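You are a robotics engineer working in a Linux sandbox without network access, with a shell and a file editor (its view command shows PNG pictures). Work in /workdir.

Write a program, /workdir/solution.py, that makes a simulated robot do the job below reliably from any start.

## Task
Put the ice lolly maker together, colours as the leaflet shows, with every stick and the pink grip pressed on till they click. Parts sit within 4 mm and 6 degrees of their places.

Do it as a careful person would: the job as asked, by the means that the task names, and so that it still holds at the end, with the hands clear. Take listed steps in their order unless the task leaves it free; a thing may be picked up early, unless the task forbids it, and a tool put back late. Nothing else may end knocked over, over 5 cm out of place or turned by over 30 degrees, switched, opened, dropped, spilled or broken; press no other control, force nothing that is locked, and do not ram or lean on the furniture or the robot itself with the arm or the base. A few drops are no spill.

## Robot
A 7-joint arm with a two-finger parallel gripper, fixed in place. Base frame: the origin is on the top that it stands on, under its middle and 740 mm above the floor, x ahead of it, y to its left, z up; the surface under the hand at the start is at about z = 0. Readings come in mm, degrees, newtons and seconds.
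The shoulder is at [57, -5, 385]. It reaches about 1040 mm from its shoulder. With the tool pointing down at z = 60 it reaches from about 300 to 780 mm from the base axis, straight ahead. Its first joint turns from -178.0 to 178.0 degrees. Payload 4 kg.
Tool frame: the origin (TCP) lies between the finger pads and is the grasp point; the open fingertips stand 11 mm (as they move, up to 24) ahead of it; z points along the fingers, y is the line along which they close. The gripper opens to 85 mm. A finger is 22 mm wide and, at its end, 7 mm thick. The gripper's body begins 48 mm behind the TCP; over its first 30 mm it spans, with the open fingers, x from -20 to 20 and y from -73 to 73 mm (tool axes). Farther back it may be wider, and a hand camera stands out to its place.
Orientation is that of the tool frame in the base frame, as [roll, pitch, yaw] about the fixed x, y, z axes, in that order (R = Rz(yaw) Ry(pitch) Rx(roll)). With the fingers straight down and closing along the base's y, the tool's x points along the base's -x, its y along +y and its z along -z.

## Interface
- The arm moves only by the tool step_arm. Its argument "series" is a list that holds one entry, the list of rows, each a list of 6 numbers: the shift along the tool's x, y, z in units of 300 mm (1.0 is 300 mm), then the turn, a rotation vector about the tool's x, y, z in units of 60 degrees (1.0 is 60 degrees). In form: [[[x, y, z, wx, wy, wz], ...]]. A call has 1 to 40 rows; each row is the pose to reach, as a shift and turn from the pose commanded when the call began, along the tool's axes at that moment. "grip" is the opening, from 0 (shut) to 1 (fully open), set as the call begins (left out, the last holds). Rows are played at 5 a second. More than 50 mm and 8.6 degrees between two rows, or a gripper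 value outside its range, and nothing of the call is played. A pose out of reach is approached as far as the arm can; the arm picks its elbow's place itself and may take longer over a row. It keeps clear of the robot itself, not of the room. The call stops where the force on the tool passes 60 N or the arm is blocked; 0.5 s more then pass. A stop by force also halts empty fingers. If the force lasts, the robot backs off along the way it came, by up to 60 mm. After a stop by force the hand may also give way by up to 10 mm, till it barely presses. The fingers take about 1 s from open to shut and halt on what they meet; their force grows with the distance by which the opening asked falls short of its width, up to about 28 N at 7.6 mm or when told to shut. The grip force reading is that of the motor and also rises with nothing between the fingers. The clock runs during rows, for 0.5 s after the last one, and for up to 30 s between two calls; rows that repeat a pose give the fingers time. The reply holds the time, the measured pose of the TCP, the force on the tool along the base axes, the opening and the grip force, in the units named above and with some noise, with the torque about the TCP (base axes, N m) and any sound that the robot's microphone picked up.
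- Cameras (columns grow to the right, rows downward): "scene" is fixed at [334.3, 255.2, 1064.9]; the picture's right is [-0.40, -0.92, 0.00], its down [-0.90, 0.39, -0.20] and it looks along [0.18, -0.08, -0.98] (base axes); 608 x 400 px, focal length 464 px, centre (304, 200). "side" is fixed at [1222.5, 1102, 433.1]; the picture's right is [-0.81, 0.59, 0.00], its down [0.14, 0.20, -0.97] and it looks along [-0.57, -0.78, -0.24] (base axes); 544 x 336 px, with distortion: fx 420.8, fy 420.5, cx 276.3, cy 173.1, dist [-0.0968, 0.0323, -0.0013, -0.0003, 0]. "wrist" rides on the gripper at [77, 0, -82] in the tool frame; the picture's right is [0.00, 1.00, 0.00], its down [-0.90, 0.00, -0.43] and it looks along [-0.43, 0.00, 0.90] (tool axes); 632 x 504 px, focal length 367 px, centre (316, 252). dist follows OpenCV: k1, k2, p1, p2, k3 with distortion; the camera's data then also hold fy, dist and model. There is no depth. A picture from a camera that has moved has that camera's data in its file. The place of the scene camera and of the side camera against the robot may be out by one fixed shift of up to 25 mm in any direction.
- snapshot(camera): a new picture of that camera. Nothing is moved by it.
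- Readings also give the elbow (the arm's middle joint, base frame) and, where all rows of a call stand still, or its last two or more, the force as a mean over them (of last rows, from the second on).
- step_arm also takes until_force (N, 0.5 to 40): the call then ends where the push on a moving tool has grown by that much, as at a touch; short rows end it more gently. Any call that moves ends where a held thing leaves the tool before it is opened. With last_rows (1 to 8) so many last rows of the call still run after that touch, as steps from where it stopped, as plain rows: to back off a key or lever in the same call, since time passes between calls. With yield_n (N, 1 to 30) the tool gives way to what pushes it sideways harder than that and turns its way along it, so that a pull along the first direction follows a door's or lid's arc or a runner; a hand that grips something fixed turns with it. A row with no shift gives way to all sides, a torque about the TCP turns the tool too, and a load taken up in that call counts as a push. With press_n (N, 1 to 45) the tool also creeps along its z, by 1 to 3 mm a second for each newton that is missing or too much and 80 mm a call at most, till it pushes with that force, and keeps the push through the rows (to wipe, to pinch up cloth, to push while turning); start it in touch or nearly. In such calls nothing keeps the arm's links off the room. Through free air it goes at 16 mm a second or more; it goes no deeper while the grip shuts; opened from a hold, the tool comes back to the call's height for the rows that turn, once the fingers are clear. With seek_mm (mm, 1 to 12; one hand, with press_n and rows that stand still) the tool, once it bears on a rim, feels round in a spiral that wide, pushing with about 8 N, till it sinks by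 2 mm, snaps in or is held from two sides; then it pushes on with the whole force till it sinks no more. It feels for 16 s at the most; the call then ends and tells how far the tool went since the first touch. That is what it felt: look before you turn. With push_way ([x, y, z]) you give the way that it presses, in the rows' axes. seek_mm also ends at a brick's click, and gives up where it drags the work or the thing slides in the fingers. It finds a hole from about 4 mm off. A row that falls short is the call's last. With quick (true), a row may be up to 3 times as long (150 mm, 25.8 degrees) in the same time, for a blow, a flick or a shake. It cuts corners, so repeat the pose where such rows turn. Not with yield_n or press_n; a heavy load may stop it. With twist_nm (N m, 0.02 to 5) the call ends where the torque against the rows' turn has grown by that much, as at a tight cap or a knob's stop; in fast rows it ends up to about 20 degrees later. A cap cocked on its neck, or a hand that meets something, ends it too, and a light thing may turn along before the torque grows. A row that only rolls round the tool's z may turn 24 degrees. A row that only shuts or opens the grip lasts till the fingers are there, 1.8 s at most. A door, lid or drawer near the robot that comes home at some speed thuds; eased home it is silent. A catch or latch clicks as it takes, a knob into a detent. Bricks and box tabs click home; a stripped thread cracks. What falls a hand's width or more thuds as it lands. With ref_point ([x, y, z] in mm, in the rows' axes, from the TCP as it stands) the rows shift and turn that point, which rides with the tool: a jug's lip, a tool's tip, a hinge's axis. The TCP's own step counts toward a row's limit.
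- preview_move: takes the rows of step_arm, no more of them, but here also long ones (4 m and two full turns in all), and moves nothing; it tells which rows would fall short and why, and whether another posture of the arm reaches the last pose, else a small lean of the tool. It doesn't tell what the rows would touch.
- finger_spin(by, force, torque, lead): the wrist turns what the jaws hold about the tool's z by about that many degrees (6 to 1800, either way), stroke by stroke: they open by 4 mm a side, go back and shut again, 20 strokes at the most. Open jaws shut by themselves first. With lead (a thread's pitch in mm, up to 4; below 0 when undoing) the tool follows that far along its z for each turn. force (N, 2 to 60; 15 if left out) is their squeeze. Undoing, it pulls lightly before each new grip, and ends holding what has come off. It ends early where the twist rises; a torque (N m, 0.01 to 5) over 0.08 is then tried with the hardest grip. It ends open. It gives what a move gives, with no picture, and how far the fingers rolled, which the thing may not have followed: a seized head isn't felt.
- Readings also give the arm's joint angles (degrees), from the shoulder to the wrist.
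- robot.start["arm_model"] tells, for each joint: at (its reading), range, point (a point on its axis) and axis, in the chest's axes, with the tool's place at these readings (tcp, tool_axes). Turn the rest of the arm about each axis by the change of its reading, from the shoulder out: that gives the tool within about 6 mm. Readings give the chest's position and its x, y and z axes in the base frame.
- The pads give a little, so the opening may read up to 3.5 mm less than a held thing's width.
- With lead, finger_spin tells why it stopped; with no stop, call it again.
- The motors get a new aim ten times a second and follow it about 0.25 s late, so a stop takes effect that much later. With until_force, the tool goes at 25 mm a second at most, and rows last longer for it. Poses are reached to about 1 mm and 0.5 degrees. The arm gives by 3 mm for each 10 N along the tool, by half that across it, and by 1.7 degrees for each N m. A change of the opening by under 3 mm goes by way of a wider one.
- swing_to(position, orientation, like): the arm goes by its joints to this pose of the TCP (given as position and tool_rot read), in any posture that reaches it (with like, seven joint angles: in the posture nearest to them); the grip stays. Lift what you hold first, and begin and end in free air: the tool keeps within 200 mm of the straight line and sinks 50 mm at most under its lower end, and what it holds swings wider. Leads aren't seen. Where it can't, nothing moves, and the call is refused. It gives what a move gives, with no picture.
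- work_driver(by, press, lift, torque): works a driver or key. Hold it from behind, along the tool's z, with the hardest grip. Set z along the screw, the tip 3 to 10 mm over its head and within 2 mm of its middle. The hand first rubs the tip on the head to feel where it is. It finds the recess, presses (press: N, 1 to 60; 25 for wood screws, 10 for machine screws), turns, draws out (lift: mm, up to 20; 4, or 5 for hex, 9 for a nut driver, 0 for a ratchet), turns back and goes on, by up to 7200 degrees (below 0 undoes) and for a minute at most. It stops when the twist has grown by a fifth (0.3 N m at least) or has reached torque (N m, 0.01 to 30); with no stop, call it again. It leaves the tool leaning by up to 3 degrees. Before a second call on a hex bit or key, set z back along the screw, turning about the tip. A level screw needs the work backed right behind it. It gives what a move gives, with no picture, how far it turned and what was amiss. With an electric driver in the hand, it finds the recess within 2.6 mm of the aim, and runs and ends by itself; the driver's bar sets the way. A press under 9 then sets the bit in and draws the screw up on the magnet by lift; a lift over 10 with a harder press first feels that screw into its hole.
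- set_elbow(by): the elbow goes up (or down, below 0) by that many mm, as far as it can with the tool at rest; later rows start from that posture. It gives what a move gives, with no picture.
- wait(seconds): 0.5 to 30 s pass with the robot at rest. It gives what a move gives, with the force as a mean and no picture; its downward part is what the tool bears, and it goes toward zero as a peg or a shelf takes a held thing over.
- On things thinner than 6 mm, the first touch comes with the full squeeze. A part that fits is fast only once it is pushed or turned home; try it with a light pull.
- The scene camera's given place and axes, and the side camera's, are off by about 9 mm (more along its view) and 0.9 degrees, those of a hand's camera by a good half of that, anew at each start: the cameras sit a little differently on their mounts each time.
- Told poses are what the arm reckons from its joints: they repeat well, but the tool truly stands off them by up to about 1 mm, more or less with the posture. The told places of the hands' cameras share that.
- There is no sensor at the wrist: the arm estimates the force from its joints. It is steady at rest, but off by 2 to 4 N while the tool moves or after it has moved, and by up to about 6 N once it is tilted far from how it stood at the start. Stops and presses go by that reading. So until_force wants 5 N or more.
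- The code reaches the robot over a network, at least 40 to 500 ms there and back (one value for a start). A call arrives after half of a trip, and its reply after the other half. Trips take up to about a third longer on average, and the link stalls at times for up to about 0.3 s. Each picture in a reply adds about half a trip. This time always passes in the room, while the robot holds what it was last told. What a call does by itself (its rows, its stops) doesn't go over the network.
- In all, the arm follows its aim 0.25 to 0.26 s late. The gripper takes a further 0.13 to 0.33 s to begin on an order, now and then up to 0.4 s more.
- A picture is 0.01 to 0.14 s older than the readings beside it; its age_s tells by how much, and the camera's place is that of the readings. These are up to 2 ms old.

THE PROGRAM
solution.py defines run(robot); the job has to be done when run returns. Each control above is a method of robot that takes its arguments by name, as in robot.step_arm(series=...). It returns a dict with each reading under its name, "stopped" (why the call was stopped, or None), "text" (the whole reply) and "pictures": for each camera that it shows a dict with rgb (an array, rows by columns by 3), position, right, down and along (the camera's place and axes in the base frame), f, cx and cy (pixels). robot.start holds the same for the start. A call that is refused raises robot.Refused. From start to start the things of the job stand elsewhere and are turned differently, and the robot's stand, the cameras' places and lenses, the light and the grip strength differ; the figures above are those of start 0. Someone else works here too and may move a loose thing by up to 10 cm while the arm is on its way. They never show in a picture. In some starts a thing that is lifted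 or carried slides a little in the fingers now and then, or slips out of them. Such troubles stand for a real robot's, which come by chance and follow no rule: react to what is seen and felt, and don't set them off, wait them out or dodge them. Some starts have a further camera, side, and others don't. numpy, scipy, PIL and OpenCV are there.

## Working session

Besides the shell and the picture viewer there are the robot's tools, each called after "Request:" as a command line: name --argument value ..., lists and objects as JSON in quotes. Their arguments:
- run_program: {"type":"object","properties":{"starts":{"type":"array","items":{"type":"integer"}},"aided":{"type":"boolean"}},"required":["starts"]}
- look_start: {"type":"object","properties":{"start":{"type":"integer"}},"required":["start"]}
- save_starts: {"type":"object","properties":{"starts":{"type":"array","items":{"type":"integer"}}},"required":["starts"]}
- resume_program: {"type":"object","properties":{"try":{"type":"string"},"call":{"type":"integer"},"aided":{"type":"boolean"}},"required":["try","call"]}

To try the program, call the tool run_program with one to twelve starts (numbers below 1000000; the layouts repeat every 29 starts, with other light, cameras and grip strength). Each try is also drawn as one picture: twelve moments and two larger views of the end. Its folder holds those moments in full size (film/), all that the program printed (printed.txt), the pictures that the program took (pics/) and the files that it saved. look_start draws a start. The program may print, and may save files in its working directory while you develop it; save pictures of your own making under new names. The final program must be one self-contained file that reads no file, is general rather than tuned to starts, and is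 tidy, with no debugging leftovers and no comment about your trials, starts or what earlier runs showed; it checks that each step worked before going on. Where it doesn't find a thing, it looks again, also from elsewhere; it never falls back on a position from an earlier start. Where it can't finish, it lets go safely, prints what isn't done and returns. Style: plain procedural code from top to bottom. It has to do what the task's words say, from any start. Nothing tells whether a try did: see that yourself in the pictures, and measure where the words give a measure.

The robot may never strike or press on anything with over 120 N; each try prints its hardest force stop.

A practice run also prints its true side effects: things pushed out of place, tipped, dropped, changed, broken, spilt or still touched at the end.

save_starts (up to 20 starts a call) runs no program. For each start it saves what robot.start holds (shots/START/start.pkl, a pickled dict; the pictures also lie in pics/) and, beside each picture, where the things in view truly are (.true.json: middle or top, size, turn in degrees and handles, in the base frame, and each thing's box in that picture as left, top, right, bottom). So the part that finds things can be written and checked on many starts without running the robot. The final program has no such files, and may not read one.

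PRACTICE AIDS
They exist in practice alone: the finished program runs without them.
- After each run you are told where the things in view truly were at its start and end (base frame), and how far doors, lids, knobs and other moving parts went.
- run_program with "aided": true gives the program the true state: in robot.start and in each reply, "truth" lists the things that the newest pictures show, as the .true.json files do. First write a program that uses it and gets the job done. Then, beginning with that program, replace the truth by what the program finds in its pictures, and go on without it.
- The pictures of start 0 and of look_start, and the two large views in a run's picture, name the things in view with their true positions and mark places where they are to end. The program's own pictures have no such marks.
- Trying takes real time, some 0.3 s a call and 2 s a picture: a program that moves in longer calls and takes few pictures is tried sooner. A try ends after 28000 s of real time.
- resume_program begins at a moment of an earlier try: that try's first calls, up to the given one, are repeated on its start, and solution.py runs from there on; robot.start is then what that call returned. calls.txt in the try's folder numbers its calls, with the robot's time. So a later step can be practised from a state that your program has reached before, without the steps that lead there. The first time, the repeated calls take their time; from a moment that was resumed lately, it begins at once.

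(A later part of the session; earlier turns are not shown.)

View /workdir/v/a.png

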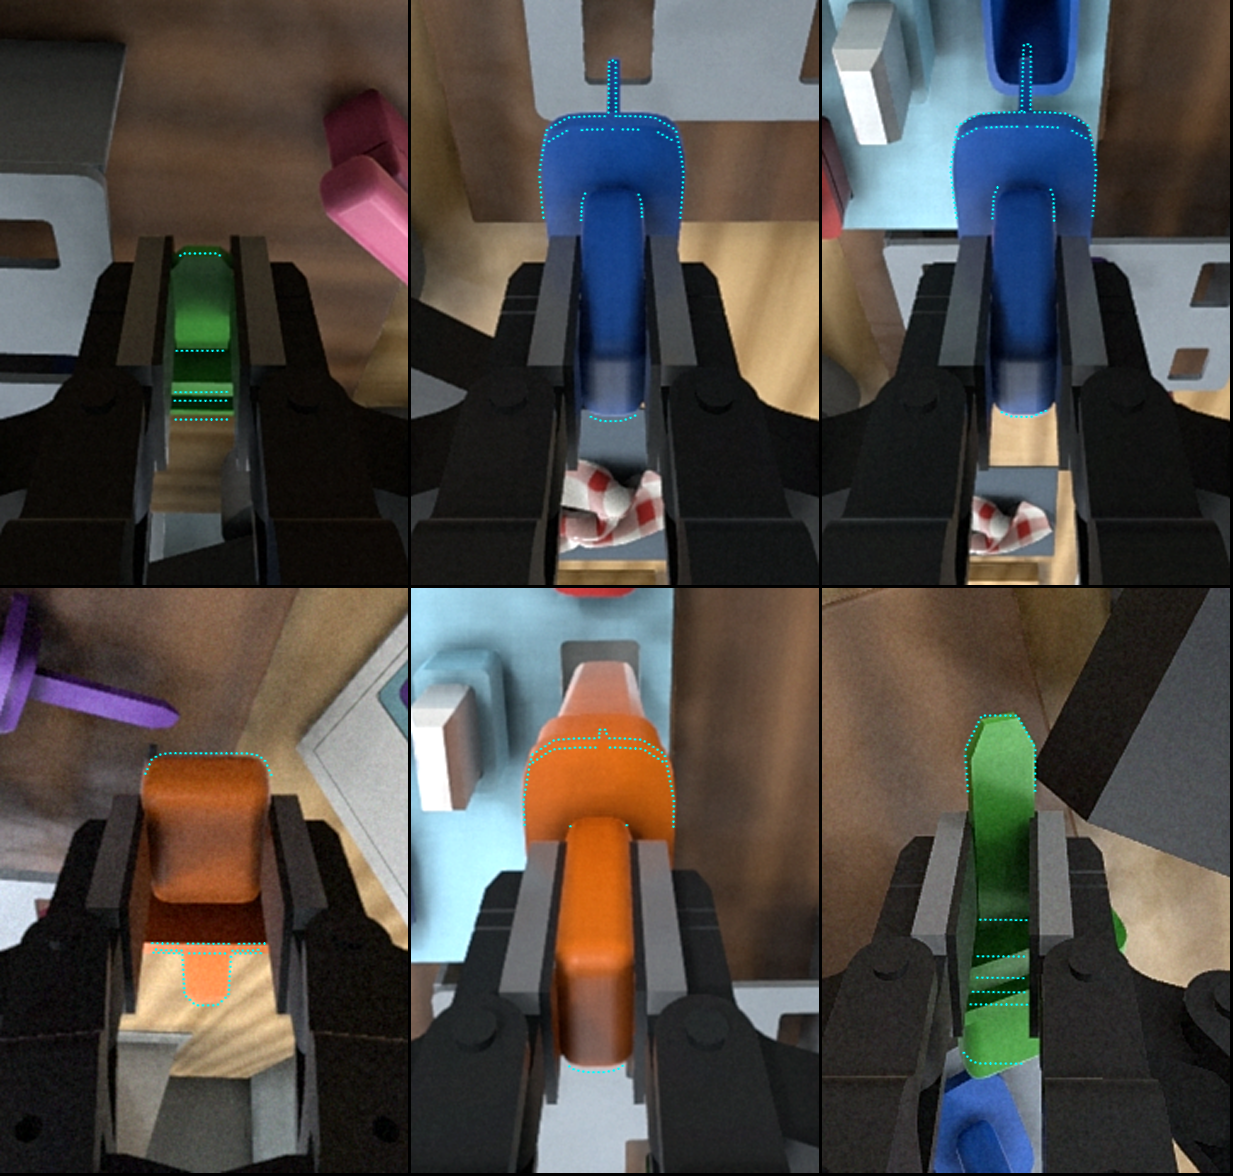

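```bash
cd /workdir; wc -l src/*.py; cat build.sh
```

```text
  316 src/p1_models.py
  288 src/p2_vision.py
  225 src/p3_motion.py
  244 src/p4_look.py
  170 src/p4b_find.py
  270 src/p5_plan.py
  336 src/p6_task.py
 1849 total
#!/bin/sh
cd /workdir; cat src/p1_models.py src/p2_vision.py src/p3_motion.py src/p4_look.py src/p4b_find.py src/p5_plan.py src/p6_task.py > solution.py 2>/dev/null
for f in "$@"; do cat $f >> solution.py; done
```

```bash
cd /workdir; cat src/p1_models.py
```

```text
"""Puts the ice lolly maker together in the order and the colours of its leaflet.

Lengths are in mm and angles in degrees. Poses are 4 x 4 matrices in the robot's base frame.
"""
import cv2
import numpy as np
from scipy.spatial import ConvexHull
from scipy.spatial.transform import Rotation

inv = np.linalg.inv
norm = np.linalg.norm
UP = np.array([0.0, 0.0, 1.0])


# ---------------------------------------------------------------- poses

def frame(position=(0, 0, 0), turn=(0, 0, 0)):
    """The pose (or poses) with this position and rotation vector."""
    position, turn = np.broadcast_arrays(np.asarray(position, float), np.asarray(turn, float))
    pose = np.zeros(position.shape[:-1] + (4, 4))
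    turns = Rotation.from_rotvec(turn.reshape(-1, 3).copy(), degrees=True).as_matrix()
    pose[..., :3, :3] = turns.reshape(position.shape + (3,))
    pose[..., :3, 3] = position
    pose[..., 3, 3] = 1
    return pose


def about(axis, angles):
    return frame(turn=np.multiply.outer(np.asarray(angles, float), np.eye(3)["xyz".index(axis)]))


def twist(pose):
    """The shift and the rotation vector of a pose."""
    return np.r_[pose[:3, 3], Rotation.from_matrix(pose[:3, :3]).as_rotvec(degrees=True)]


def apply(pose, points):
    return np.asarray(points) @ np.swapaxes(pose[..., :3, :3], -1, -2) + pose[..., None, :3, 3]


def spot(pose, point):
    return pose[..., :3, :3] @ np.asarray(point, float) + pose[..., :3, 3]


def shifted(pose, by):
    pose = pose.copy()
    pose[..., :3, 3] += by
    return pose


def unit(vectors):
    return vectors / np.maximum(norm(vectors, axis=-1, keepdims=True), 1e-9)


def tilt(pose):
    return np.degrees(np.arccos(np.clip(pose[..., 2, 2], -1, 1)))


def grid(*axes):
    return np.stack(np.meshgrid(*axes, indexing="ij"), -1).reshape(-1, len(axes)).astype(float)


# ---------------------------------------------------------------- shapes

def rounded(length, width, radius, z, x=0, y=0):
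    """An anticlockwise rectangle with round corners."""
    angles = np.radians(np.add.outer([0, 90, 180, 270], [0, 30, 60, 90])).ravel()
    corners = np.repeat([[1, 1], [-1, 1], [-1, -1], [1, -1]], 4, 0) * [length / 2 - radius, width / 2 - radius]
    ring = corners + radius * np.c_[np.cos(angles), np.sin(angles)] + [x, y]
    return np.c_[ring, np.full(16, z)]


def oval(length, width, z):
    """The anticlockwise superellipse that the moulds and the caps have as their section."""
    angles = np.radians(np.arange(0, 360, 15))
    ring = np.c_[np.cos(angles), np.sin(angles)]
    ring /= norm(ring, 5, axis=1, keepdims=True)
    return np.c_[ring * [length / 2, width / 2], np.full(len(ring), z)]


def pillow(length, width, low, high, radius, x=0):
    """A block with rounded edges."""
    rings = []
    for angle in np.radians([0, 40, 80]):
        inset, rise = radius * (1 - np.cos(angle)), radius * (1 - np.sin(angle))
        for z in (low + rise, high - rise):
            rings.append(rounded(length - 2 * inset, width - 2 * inset, radius - inset, z, x))
    return np.vstack(rings)


def plate(length, width, radius, z, hole, centres, x=0, y=0):
    """The rims of a plate with holes, each with the material on its left."""
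    holes = [rounded(*hole, 2, z, x + dx, y + dy)[::-1] for dx, dy in centres]
    return [rounded(length, width, radius, z, x, y)] + holes


def block(x, y, z):
    """A box from its ranges: its pose and its half sizes."""
    ranges = np.array([x, y, z], float)
    return frame(ranges.mean(1)), np.ptp(ranges, axis=1) / 2


def slab(length, width, low, high, x=0, y=0):
    return block((x - length / 2, x + length / 2), (y - width / 2, y + width / 2), (low, high))


def placed(pose, boxes):
    return [(pose @ middle, half) for middle, half in boxes]


def corners(box):
    return apply(box[0], grid((-1, 1), (-1, 1), (-1, 1)) * box[1])


def stack(section, length, width, heights, inset=0):
    """Points round a column whose length and width run between two values."""
    shares = np.linspace(0, 1, len(heights))
    rings = [section(np.interp(s, (0, 1), length) - inset, np.interp(s, (0, 1), width) - inset, z)
             for s, z in zip(shares, heights)]
    return np.vstack([ring[::3] for ring in rings])


DECK_HOLES = grid((-66, 0, 66), (-43, 43))
STICK_RACK, STICK_HOLES = (217.5, 10), grid((-42.5, 42.5), (-70, 0, 70))
MOULD_RACK, MOULD_HOLES = (-192.5, 10), grid((-32.5, 32.5), (-80, 0, 80))
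BOARD_TOP = 20

# solids: convex pieces that make the outline; rims: edges of flat tops; creases: edges within the outline;
# boxes: what has to be kept clear of; skin: points on the surface; core: a point well inside the outline.
SHAPES = {
    "deck": dict(
        solids=[], rims=plate(214.4, 132.4, 8.4, 4, (45.3, 25.5), DECK_HOLES),
        creases=[rounded(40, 22.2, 3, 26), rounded(30.5, 12.7, 1, 26)],
        boxes=[slab(214, 132, 0, 4), slab(40, 22, 4, 26)],
        skin=np.vstack([grid(np.linspace(-102, 102, 9), (-62, -22, 0, 22, 62), [2]),
                        grid((-100, -33, 33, 100), (-43, 43), [2]), grid((-18, 18), (-9, 9), [25])]),
        core=(0, 0, 4)),
    "mould": dict(
        solids=[np.vstack([oval(50.1, 27.7, 68), oval(50.1, 27.7, 80)]),
                np.vstack([oval(36, 19.7, 0), oval(44.4, 24.3, 68)])],
        rims=[], creases=[oval(41.2, 22.6, 80), oval(50.1, 27.7, 80), oval(50.1, 27.7, 68)],
        boxes=[slab(50, 28, 68, 80), slab(44, 24, 34, 68), slab(40, 22, 0, 34)],
        skin=np.vstack([stack(oval, (36, 43), (19.7, 23.5), (1, 20, 38, 56)),
                        stack(oval, (50, 50), (28, 28), (68, 79))]),
        core=(0, 0, 55)),
    "stick": dict(
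        solids=[np.vstack([oval(52, 28.5, 0), oval(52, 28.5, 4)]), pillow(24.3, 12, 0, 42.2, 4.6),
                np.vstack([oval(40.5, 21.8, 0), oval(38, 20.8, -6)]),
                np.vstack([grid((-6.2, 6.2), (-0.9, 0.9), (-6, -48.4)), grid((-3.1, 3.1), (-0.9, 0.9), [-55])])],
        rims=[], creases=[oval(52, 28.5, 0), oval(52, 28.5, 4), oval(38, 20.8, -6), oval(40.5, 21.8, 0)],
        boxes=[slab(52, 28.5, 0, 4), slab(24, 12, 4, 42), slab(40, 22, -6, 0), slab(12.5, 3, -55, -6)],
        skin=np.vstack([oval(52, 28.5, 2)[::2], grid((-10, 10), (-5, 5), (12, 26, 40)),
                        grid((-5, 5), [0], (-12, -22, -32, -42)), [[0, 0, -54]]]),
        core=(0, 0, 3)),
    "grip": dict(
        solids=[pillow(72, 18.2, 40.2, 56, 4.9), np.vstack([rounded(40, 22, 2.4, 0), rounded(40, 22, 2.4, 41.4)])],
        rims=[], creases=[rounded(40, 22, 2.4, 0), rounded(40, 22, 2.4, 41.4)],
        boxes=[slab(72, 18, 40, 56), slab(40, 22, 0, 41)],
        skin=np.vstack([grid((-34, -17, 0, 17, 34), (-8, 8), (42, 54)), grid((-19, 0, 19), (-10, 10), (1, 14, 28))]),
        core=(0, 0, 34)),
    "stand": dict(
        solids=[pillow(5, 130, 4, 72, 1.5, -104.5), pillow(5, 130, 4, 72, 1.5, 104.5),
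                np.vstack([grid((-15.1, 15.1), (-6.1, 6.1), (5, 118)), grid((-12, 12), (-3.5, 3.5), [124])])],
        rims=[], creases=[],
        boxes=[slab(216, 132, 0, 4), slab(6, 132, 4, 72, -104.5), slab(6, 132, 4, 72, 104.5),
               slab(204, 4, 4, 25, 0, -63.3), slab(30, 12, 4, 124)],
        core=(0, 0, 72)),
    "racks": dict(
        solids=[], creases=[],
        rims=(plate(156.2, 196.1, 5, 80, (41.2, 21.9), STICK_HOLES, *STICK_RACK)
              + plate(116.4, 230.2, 5, 50, (23.6, 41.3), MOULD_HOLES, *MOULD_RACK))),
}

for each in SHAPES.values():
    each["planes"] = [np.unique(ConvexHull(solid).equations.round(4), axis=0) for solid in each["solids"]]

# The drying board with its racks and the frame for the stand, and the bench round it, in the board's frame.
STAND_ON_BOARD = frame((0, -55, BOARD_TOP))
BOARD = [slab(830, 280, -20, BOARD_TOP), slab(236, 152, BOARD_TOP, 26, 0, -55),
         slab(156, 196, 74, 80, *STICK_RACK), slab(156, 6, 20, 74, 217.5, -85), slab(156, 6, 20, 74, 217.5, 105),
         slab(116, 230, 44, 50, *MOULD_RACK), slab(116, 6, 20, 44, -192.5, -102), slab(116, 6, 20, 44, -192.5, 122)]
BENCH = [block((-2000, 2000), (-2000, 2000), (-200, 0)), block((-2000, 2000), (420, 900), (0, 2000)),
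         block((-1200, -570), (-100, 900), (0, 2000))]
BENCH_X, BENCH_Y = (-560, 620), (-400, 330)
LEAFLET_FACE = frame((0, -96, 0), (60, 0, 0))
LEAFLET = placed(LEAFLET_FACE, [block((-220, 220), (-8, 312), (-24, 9))]) + [block((-220, 220), (-40, 105), (0, 70))]

# The robot's foot plate, riser, first link and pole, in the base frame.
ROBOT_FOOT = [block((-92, 121), (-131, 218), (68, 101))]
ROBOT_FOOT += [(about("z", a) @ frame((0, 0, 34)), np.array([122, 33, 34.0])) for a in range(0, 180, 30)]
ROBOT_FOOT += [(frame((60, 0, 270), (0, 0, a)), np.array([48, 21, 170.0])) for a in range(0, 180, 45)]
ROBOT_FOOT += [slab(80, 80, 100, 1500, -57, 174)]

# The leaflet: "from above" with the stand's pink strip in front, and the order of its steps.
PLAN = {"red": (-66, 43), "orange": (0, 43), "yellow": (66, 43),
        "green": (-66, -43), "blue": (0, -43), "purple": (66, -43)}
STEPS = ["pale deck"] + [c + " mould" for c in PLAN] + [c + " stick" for c in PLAN] + ["pink grip"]


def colour_of(name):
    return name.split()[0]


def kind_of(name):
    return name.split()[1]


def shape_of(name):
    return SHAPES[kind_of(name)]


def seat_of(name):
    """The thing that a part sits on, and the part's place in that thing's frame."""
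    if kind_of(name) == "mould":
        return "pale deck", frame((*PLAN[colour_of(name)], -64))
    if kind_of(name) == "stick":
        return colour_of(name) + " mould", frame((0, 0, 80))
    return "white stand", frame((0, 0, 72 if kind_of(name) == "deck" else 98))


def nearest_twin(pose, other):
    """Every part looks the same after half a turn: the one of its two poses that is nearer to the other."""
    return pose if pose[:3, 0] @ other[:3, 0] + pose[:3, 1] @ other[:3, 1] >= 0 else pose @ about("z", 180)


def apart(pose, other, point=(0, 0, 0)):
    """The distance and the angle between two poses of a part."""
    turn = twist(inv(other) @ nearest_twin(pose, other))[3:]
    return norm(spot(pose, point) - spot(other, point)), norm(turn)


# ---------------------------------------------------------------- the hand

FULL_OPENING = 85
PAD_WIDTH, PAD_LENGTH = 22, 37.5


def fingertip(opening):
    """How far the fingertips stand ahead of the TCP: the fingers swing on links of 57.5 mm."""
    return np.sqrt(57.5 ** 2 - (np.asarray(opening) / 2 - 5.5) ** 2) - 32.8


def finger_joints(opening):
    """y and z of one finger's pad corner, its two knuckles, its elbow and the root of its inner link."""
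    pad = np.array([opening / 2, fingertip(opening)])
    swing = np.arcsin(37 / 57.5) - np.arcsin((opening / 2 - 5.5) / 57.5) - 0.12
    elbow = [30.6 + 31.7 * np.cos(swing), -83.5 + 31.7 * np.sin(swing)]
    return pad, pad + [7.5, -44.5], pad + [25.5, -51], np.array(elbow), np.array([13.2, -77.5])


def finger_solids(opening):
    """Convex pieces that cover the fingers in the hand camera's picture, in the tool frame."""
    pad, inner, outer, elbow, root = finger_joints(opening)
    disc = 7.5 * np.c_[np.cos(np.arange(8) * np.pi / 4), np.sin(np.arange(8) * np.pi / 4)]
    sections = [(11, pad + grid((0, 7.5), (0, -PAD_LENGTH))),
                (7.5, pad + [[7, -2], [11, -5], [15, -42], [7, -42]]),
                (20, np.vstack([inner + disc, root + disc])),
                (14, np.vstack([inner + disc, outer + disc])),
                (14, np.vstack([outer + disc, elbow + disc]))]
    return [np.array([[x, side * y, z] for x in (-half, half) for y, z in section])
            for side in (-1, 1) for half, section in sections]


def hand_balls(opening):
    """Balls (x, y, z, radius) that fill the hand, in the tool frame; the pads' come first."""
    pad, inner, outer, elbow, root = finger_joints(opening)
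    pads = [[x, pad[0] + 3.75, pad[1] - z, 3.75] for x in (-7.3, -2.4, 2.4, 7.3) for z in (3.7, 9, 15, 21, 27, 34)]
    pads += [[x, pad[0] + y, pad[1] - 1, 1] for x in (-10, -5, 0, 5, 10) for y in (1, 6.5)]
    links = [[x, pad[0] + 7 + z / 10, pad[1] - z, 4] for x in (-3.5, 3.5) for z in (8, 16, 24, 32)]
    for start, end, across, count in ((inner, root, (-13, 0, 13), 4), (inner, outer, (-7, 7), 3),
                                      (outer, elbow, (-7, 7), 4), (elbow, root, (0,), 3)):
        links += [[x, y, z, 7] for x in across for y, z in np.linspace(start, end, count)]
    body = [[0, y, -70, 20] for y in (-18, 0, 18)] + [[0, 0, z, 39] for z in (-105, -130, -160, -190, -220)]
    body += [[0, 0, -255, 48], [0, 0, -305, 65]]
    body += [[83, 0, -95, 21], [55, 0, -112, 12], [-45, -8, -92, 17], [-45, 8, -92, 17], [-45, 0, -106, 19]]
    body += [[64, y, -149, 19] for y in (-30, -10, 10, 30)]
    mirror = [1, -1, 1, 1]
    return np.vstack([pads, np.multiply(pads, mirror), links, np.multiply(links, mirror), body])


def clearance(points, radii, boxes, limit=40):
    """For each set of balls, the least distance to the boxes, up to the limit."""
    points = np.asarray(points, np.float32)
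    radii = np.broadcast_to(np.asarray(radii, np.float32), points.shape[:-1]).ravel()
    flat = points.reshape(-1, 3)
    least = np.full(len(flat), limit, np.float32)
    if len(flat) and boxes:
        reach = limit + radii.max()
        columns = np.ascontiguousarray(flat.T)
        middles, halves = np.array([box[0] for box in boxes]), np.array([box[1] for box in boxes])
        extents = (abs(middles[:, :3, :3]) @ halves[..., None])[..., 0] + reach
        within = (middles[:, :3, 3] + extents > columns.min(1)) & (middles[:, :3, 3] - extents < columns.max(1))
        for middle, half, extent in zip(*(column[within.all(1)] for column in (middles, halves, extents))):
            near = np.flatnonzero(abs(columns[0] - middle[0, 3]) < extent[0])
            for axis in (2, 1):
                near = near[abs(columns[axis, near] - middle[axis, 3]) < extent[axis]]
            over = abs(middle[:3, :3].T @ (columns[:, near] - middle[:3, 3:])) - half[:, None]
            gap = norm(np.maximum(over, 0), axis=0) + np.minimum(over.max(0), 0) - radii[near]
            least[near] = np.minimum(least[near], gap)
    return least.reshape(points.shape[:-1]).min(-1, initial=limit)


def first_hit(eye, rays, boxes):
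    """How many times its length each ray runs from the eye before it meets a box."""
    if not boxes or not len(rays):
        return np.full(len(rays), np.inf)
    poses, halves = np.array([b[0] for b in boxes]), np.array([b[1] for b in boxes])[:, None] - 0.8
    start = (eye - poses[:, None, :3, 3]) @ poses[:, :3, :3]
    way = rays @ poses[:, :3, :3] + 1e-9
    first, second = (-halves - start) / way, (halves - start) / way
    enter, leave = np.minimum(first, second).max(2), np.maximum(first, second).min(2)
    return np.where((enter < leave) & (leave > 0), enter, np.inf).min(0)


def hidden(points, eye, boxes):
    return first_hit(eye, points - eye, boxes) < 1
```

```bash
cd /workdir; cat src/p2_vision.py
```

```text
# ---------------------------------------------------------------- pictures

LABELS = ["other", "red", "orange", "yellow", "green", "blue", "purple", "pink", "pale",
          "grey", "white", "walnut", "oak", "hand", "twin"]
LABEL = {name: number for number, name in enumerate(LABELS)}
NEUTRAL, WOOD = ("grey", "white"), ("walnut", "oak")
PART_LABELS = np.array([0 < number <= LABEL["pale"] for number in range(len(LABELS))])


def label_colours(rgb):
    """The colour class of each pixel of a white-balanced picture."""
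    hsv = cv2.cvtColor(cv2.GaussianBlur(rgb, (0, 0), 0.7), cv2.COLOR_RGB2HSV)
    hue, saturation, value = (hsv[..., 0] + 34) % 360 - 34, hsv[..., 1], hsv[..., 2]
    chroma = saturation * value
    oak = (hue > 31) & (hue < 48) & (saturation > 0.25) & (value > 40)
    light = np.percentile(value[oak], 70) if oak.mean() > 0.03 else 0.75 * np.percentile(value, 97)

    def hues(low, high, least):
        return (hue >= low) & (hue < high) & (saturation > least) & (chroma > 8)

    classes = {
        "walnut": hues(5, 40, 0.2) & (value < 0.75 * light),
        "oak": oak & (value > 0.6 * light),
        "grey": (saturation < 0.2) & (value > 0.35 * light),
        "white": (saturation < 0.09) & (value > 0.85 * light),
        "pale": hues(175, 206, 0.21) & (value > 0.4 * light),
        "pink": hues(-34, -7, 0.25),
        "red": hues(-7, 11, 0.52) | hues(-7, 7, 0.33),
        "orange": hues(11, 31, 0.7) | hues(8, 31, 0.92) | hues(11, 27, 0.6) & (value > 0.35 * light)
        | hues(11, 10 + 22 * saturation, 0.38) & (value > 0.6 * light) | hues(9, 26, 0.28) & (value > 0.95 * light),
        "yellow": hues(31, 64, 0.7) | hues(42, 64, 0.33) & (value > 0.5 * light),
        "green": hues(66, 145, 0.26),
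        "blue": hues(207, 238, 0.42) | hues(214, 247, 0.26),
        "purple": hues(249, 326, 0.25)}
    labels = np.zeros(rgb.shape[:2], np.uint8)
    for name, mask in classes.items():
        if PART_LABELS[LABEL[name]]:
            mask = cv2.morphologyEx(mask.astype(np.uint8), cv2.MORPH_OPEN, np.ones((3, 3), np.uint8)) > 0
        labels[mask] = LABEL[name]
    return labels


def told_camera(picture):
    pose = frame(picture["position"])
    axes = np.array([picture["right"], picture["down"], picture["along"]]).T
    pose[:3, :3] = Rotation.from_matrix(axes).as_matrix()
    return pose


def make_view(picture, gains=(1, 1, 1), mount_error=np.eye(4)):
    rgb = picture["rgb"].astype(np.float32) * np.asarray(gains, np.float32)
    told = told_camera(picture)
    return dict(picture=picture, rgb=rgb, labels=label_colours(rgb), told=told, camera=told @ mount_error,
                focal=picture["f"], centre=np.array([picture["cx"], picture["cy"]]) - 0.5, poses={}, blockers=[])


def project(view, points):
    """The pixels and the depths of points."""
    local = (points - view["camera"][:3, 3]) @ view["camera"][:3, :3]
    depth = np.maximum(local[..., 2], 1)
    return local[..., :2] * (view["focal"] / depth)[..., None] + view["centre"], depth


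def rays_of(view, pixels):
    return np.c_[(pixels - view["centre"]) / view["focal"], np.ones(len(pixels))] @ view["camera"][:3, :3].T


def unproject(view, pixels, z):
    """The points at height z that the pixels show."""
    rays, eye = rays_of(view, pixels), view["camera"][:3, 3]
    return eye + rays * ((z - eye[2]) / np.minimum(rays[:, 2], -0.02))[..., None]


def lookup(image, pixels, outside=0):
    column, row = np.rint(pixels[..., 0]).astype(int), np.rint(pixels[..., 1]).astype(int)
    within = (column >= 0) & (column < image.shape[1]) & (row >= 0) & (row < image.shape[0])
    return np.where(within, image[np.where(within, row, 0), np.where(within, column, 0)], outside)


def labels_at(view, pixels):
    """The classes of the pixels; what lies outside the picture counts as hidden by the hand."""
    return lookup(view["labels"], pixels, LABEL["hand"])


def paint(view, solids, grow=0):
    """The mask of the convex solids in the picture."""
    mask = np.zeros(view["labels"].shape, np.uint8)
    for solid in solids:
        pixels, depth = project(view, solid)
        if depth.max() > 20:
            cv2.fillConvexPoly(mask, cv2.convexHull(np.clip(pixels, -3e4, 3e4).round().astype(np.int32)), 1)
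    return (cv2.dilate(mask, np.ones((2 * grow + 1,) * 2, np.uint8)) if grow else mask) > 0


def cover_fingers(view, tool, opening):
    view["labels"][paint(view, [apply(tool, solid) for solid in finger_solids(opening)], 3)] = LABEL["hand"]


# ---------------------------------------------------------------- fitting outlines

def along_ring(view, ring, spacing):
    """Evenly spaced points of a closed line, with its direction there and their pixels."""
    following = np.roll(ring, -1, 0)
    lengths = norm(project(view, following)[0] - project(view, ring)[0], axis=1) + 1e-9
    ends = np.cumsum(lengths)
    marks = np.arange(spacing / 2, min(ends[-1], 4000), spacing)
    side = np.searchsorted(ends, marks)
    ways = following[side] - ring[side]
    points = following[side] - ways * ((ends[side] - marks) / lengths[side])[:, None]
    return points, unit(ways)


def picture_normals(view, points, ways):
    """The pixels of points on a line and the line's normals there, to its right as the camera sees it."""
    pixels = project(view, points)[0]
    tangents = unit(project(view, points + 0.1 * ways)[0] - pixels)
    return pixels, np.c_[-tangents[:, 1], tangents[:, 0]]


def behind_itself(points, eye, shape, pose):
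    """Which points of a shape its own solids hide from the eye."""
    start = spot(inv(pose), eye)
    rays, behind = apply(inv(pose), points) - start, np.zeros(len(points), bool)
    for planes in shape["planes"]:
        rates = rays @ planes[:, :3].T + 1e-9
        shares = -(planes[:, :3] @ start + planes[:, 3] + 0.15) / rates
        enter, leave = np.where(rates < 0, shares, 0).max(1), np.where(rates > 0, shares, 1).min(1)
        behind |= enter < np.minimum(leave, 1)
    return behind


def outline(view, shape, pose, blockers, spacing=4, creases=False):
    """Visible points of a shape's edges: place, pixel, outward normal and whether within its own colour."""
    eye = view["camera"][:3, 3]
    hulls, found = [], [np.zeros((0, 8))]
    for solid in shape["solids"]:
        solid = apply(pose, solid)
        pixels, depth = project(view, solid)
        if depth.min() > 15:
            order = cv2.convexHull(pixels.astype(np.float32), clockwise=True, returnPoints=False).ravel()
            hulls.append((solid[order], pixels[order]))
    rings = [ring for ring, _ in hulls] + [apply(pose, ring) for ring in shape["creases"] if creases and hulls]
    for number, ring in enumerate(rings):
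        points, ways = along_ring(view, ring, spacing)
        pixels, normals = picture_normals(view, points, ways)
        inner, on_hull = np.full(len(points), number >= len(hulls)), np.zeros(len(points), bool)
        for _, hull in hulls[:number] + hulls[number + 1:]:
            outward = unit(np.roll(hull, -1, 0) - hull)[:, ::-1] * [-1, 1]
            inner |= ((pixels + 2 * normals) @ outward.T <= (hull * outward).sum(1)).all(1)
            on_hull |= abs((pixels @ outward.T - (hull * outward).sum(1)).max(1)) < 1.5
        keep = ~inner
        if creases:
            keep[inner] = ~behind_itself(points[inner], eye, shape, pose) & ~on_hull[inner]
        found.append(np.c_[points, pixels, normals, inner][keep])
    if shape["rims"] and (eye - pose[:3, 3]) @ pose[:3, 2] > 0:
        own = placed(pose, shape.get("boxes", []))
        for crease, rings in ((False, shape["rims"]), (True, shape["creases"] if creases else [])):
            for ring in rings:
                points, ways = along_ring(view, apply(pose, ring), spacing)
                pixels, normals = picture_normals(view, points, ways)
                sight = unit(eye - points)
                wall_seen = (np.cross(ways, pose[:3, 2]) * sight).sum(1) > 0.03
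                keep = (sight @ pose[:3, 2] > 0.25) & ~hidden(points, eye, own)
                found.append(np.c_[points, pixels, normals, wall_seen | crease][keep])
    edge = np.vstack(found)
    for offset in (-3, 3):
        edge = edge[labels_at(view, edge[:, 3:5] + offset * edge[:, 5:7]) != LABEL["hand"]]
    edge[labels_at(view, edge[:, 3:5] + 3 * edge[:, 5:7]) == LABEL["twin"], 7] = 1
    edge = edge[creases | (edge[:, 7] == 0)]
    edge = edge[~hidden(edge[:, :3], eye, blockers + view["blockers"])]
    return edge[:, :3], edge[:, 3:5], edge[:, 5:7], edge[:, 7] > 0


def colour_border(view, pixels, normals, wanted, reach):
    """How far along each normal the wanted colours end, or NaN."""
    steps = np.arange(-np.ceil(reach) - 1, np.ceil(reach) + 2)
    labels = labels_at(view, pixels[:, None] + steps[:, None] * normals[:, None])
    inside = np.isin(labels, wanted)
    ends = inside[:, :-1] & ~inside[:, 1:] & (labels[:, 1:] != LABEL["hand"])
    middles = steps[:-1] + 0.5
    nearest = np.argmin(np.where(ends, abs(middles), np.inf), 1)
    return np.where(ends.any(1), middles[nearest], np.nan)


def contrast(view, pixels, normals, reach):
    """Steps of half a pixel along each normal, and how much the picture changes there."""
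    steps = np.arange(-reach - 1, reach + 1.1, 0.5)
    where = (pixels[:, None] + steps[:, None] * normals[:, None]).astype(np.float32)
    sideways = (normals[:, None, ::-1] * [1, -1]).astype(np.float32)
    profile = sum(cv2.remap(view["rgb"], where + k * sideways, None, cv2.INTER_CUBIC,
                            borderMode=cv2.BORDER_REPLICATE) for k in (-1, 0, 1)) / 3
    return steps[1:-1], norm(profile[:, 2:] - profile[:, :-2], axis=2)


def sharpest_edge(view, pixels, normals, reach):
    """How far along each normal the picture changes most, or NaN."""
    steps, change = contrast(view, pixels, normals, reach)
    steps, before, here, after = steps[1:-1], change[:, :-2], change[:, 1:-1], change[:, 2:]
    merit = np.where((here >= before) & (here > after) & (here > 5), here / (1 + (steps / reach) ** 2), 0)
    pick = np.arange(len(pixels)), merit.argmax(1)
    fine = 0.25 * (before[pick] - after[pick]) / (before[pick] - 2 * here[pick] + after[pick] - 1e-6)
    return np.where(merit[pick] > 0, steps[pick[1]] + fine, np.nan)


def edge_errors(view, shape, pose, blockers, wanted, reach):
    """Edge points, their distances from the edges seen (pixels) and how these change as the points move."""
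    fine = reach <= 3
    points, pixels, normals, crease = outline(view, shape, pose, blockers, 3 if fine else 5, fine)
    if not len(points):
        return points, np.zeros(0), points
    errors = colour_border(view, pixels, normals, wanted, reach)
    if fine:
        start = np.where(crease | np.isnan(errors), 0, errors / 2)
        errors = start + sharpest_edge(view, pixels + start[:, None] * normals, normals, 2)
    depth = project(view, points)[1]
    slopes = np.c_[normals * view["focal"], -(normals * (pixels - view["centre"])).sum(1)] / depth[:, None]
    seen = ~np.isnan(errors)
    return points[seen], errors[seen], slopes[seen] @ view["camera"][:3, :3].T


def twist_rows(points, slopes, pivot):
    """How the edge errors change with a shift and a turn of the points along the pivot's axes."""
    axes = pivot[:3, :3]
    return np.c_[slopes @ axes, np.radians(np.cross(points - pivot[:3, 3], slopes) @ axes)]


def robust_step(rows, errors, scale, drift, spread):
    """The change that best explains the errors, held back by a prior that has drifted so far."""
    prior = np.diag(1 / np.square(spread))
    step = np.zeros(len(spread))
    for _ in range(4):
        weights = 0.3 / (scale ** 2 + (errors - rows @ step) ** 2)
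        step = np.linalg.solve(rows.T * weights @ rows + prior, rows.T * weights @ errors - prior @ drift)
    return step


def fit_pose(views, name, pose, blockers, reaches, spread=(20, 20, 20, 25, 25, 25), pivot=None):
    """Moves a thing's model onto its edges in the views; spread is the prior along the pivot's axes."""
    shape, wanted = shape_of(name), [LABEL[colour_of(name)], LABEL["twin"]]
    pivot = pose @ frame(shape["core"]) if pivot is None else pivot
    moved = np.eye(4)
    for reach in reaches:
        now = pivot @ moved @ inv(pivot) @ pose
        parts = [edge_errors(view, shape, now, blockers, wanted, reach) for view in views]
        points, errors, slopes = (np.concatenate(column) for column in zip(*parts))
        step = robust_step(twist_rows(points, slopes, pivot @ moved), errors, max(0.5, reach / 4),
                           twist(moved), spread)
        moved = moved @ frame(step[:3], step[3:])
    return pivot @ moved @ inv(pivot) @ pose


def agreement(view, name, pose, blockers):
    """The length of a part's outline that the view bears out, and the length that it speaks against."""
    own = LABEL[colour_of(name)]
    points, pixels, normals, _ = outline(view, shape_of(name), pose, blockers)
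    if not len(points):
        return np.zeros(2)
    lengths = 4 * project(view, points)[1] / view["focal"]
    match = ~np.isnan(colour_border(view, pixels, normals, [own, LABEL["twin"]], 2))
    inner = labels_at(view, pixels - 2 * normals)
    covered = PART_LABELS[inner] & (inner != own)
    return np.array([lengths[match & (inner != LABEL["twin"])].sum(), lengths[~match & ~covered].sum()])


def sharpness(view, name, pose, blockers):
    """How many points of a part's edges lie on edges of the picture, and how many there are; inner ones count half."""
    points, pixels, normals, inner = outline(view, shape_of(name), pose, blockers, 3, True)
    if not len(points):
        return np.zeros(2)
    steps, change = contrast(view, pixels, normals, 5)
    on, off = change[:, abs(steps) <= 1].max(1), np.percentile(change, 40, axis=1)
    support = np.clip((on - off - 1.5) / (0.4 * change.max(1) + 2), 0, 1)
    within = labels_at(view, pixels - np.where(inner, 0, 4)[:, None] * normals)
    support[np.isin(within, [LABEL[colour] for colour in WOOD + ("pale",) if colour != colour_of(name)])] *= 0.5
    return np.array([support, np.ones(len(points))]) @ np.where(inner, 0.5, 1)


def without_twin(view, name):
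    """The view with the other part of the same colour marked as such."""
    for other, pose in view["poses"].items():
        if other != name and colour_of(other) == colour_of(name):
            twin = paint(view, [apply(pose, solid) for solid in shape_of(other)["solids"]], 2)
            twin &= view["labels"] == LABEL[colour_of(name)]
            return dict(view, labels=np.where(twin, np.uint8(LABEL["twin"]), view["labels"]),
                        blockers=placed(pose, shape_of(other)["boxes"]))
    return view
```

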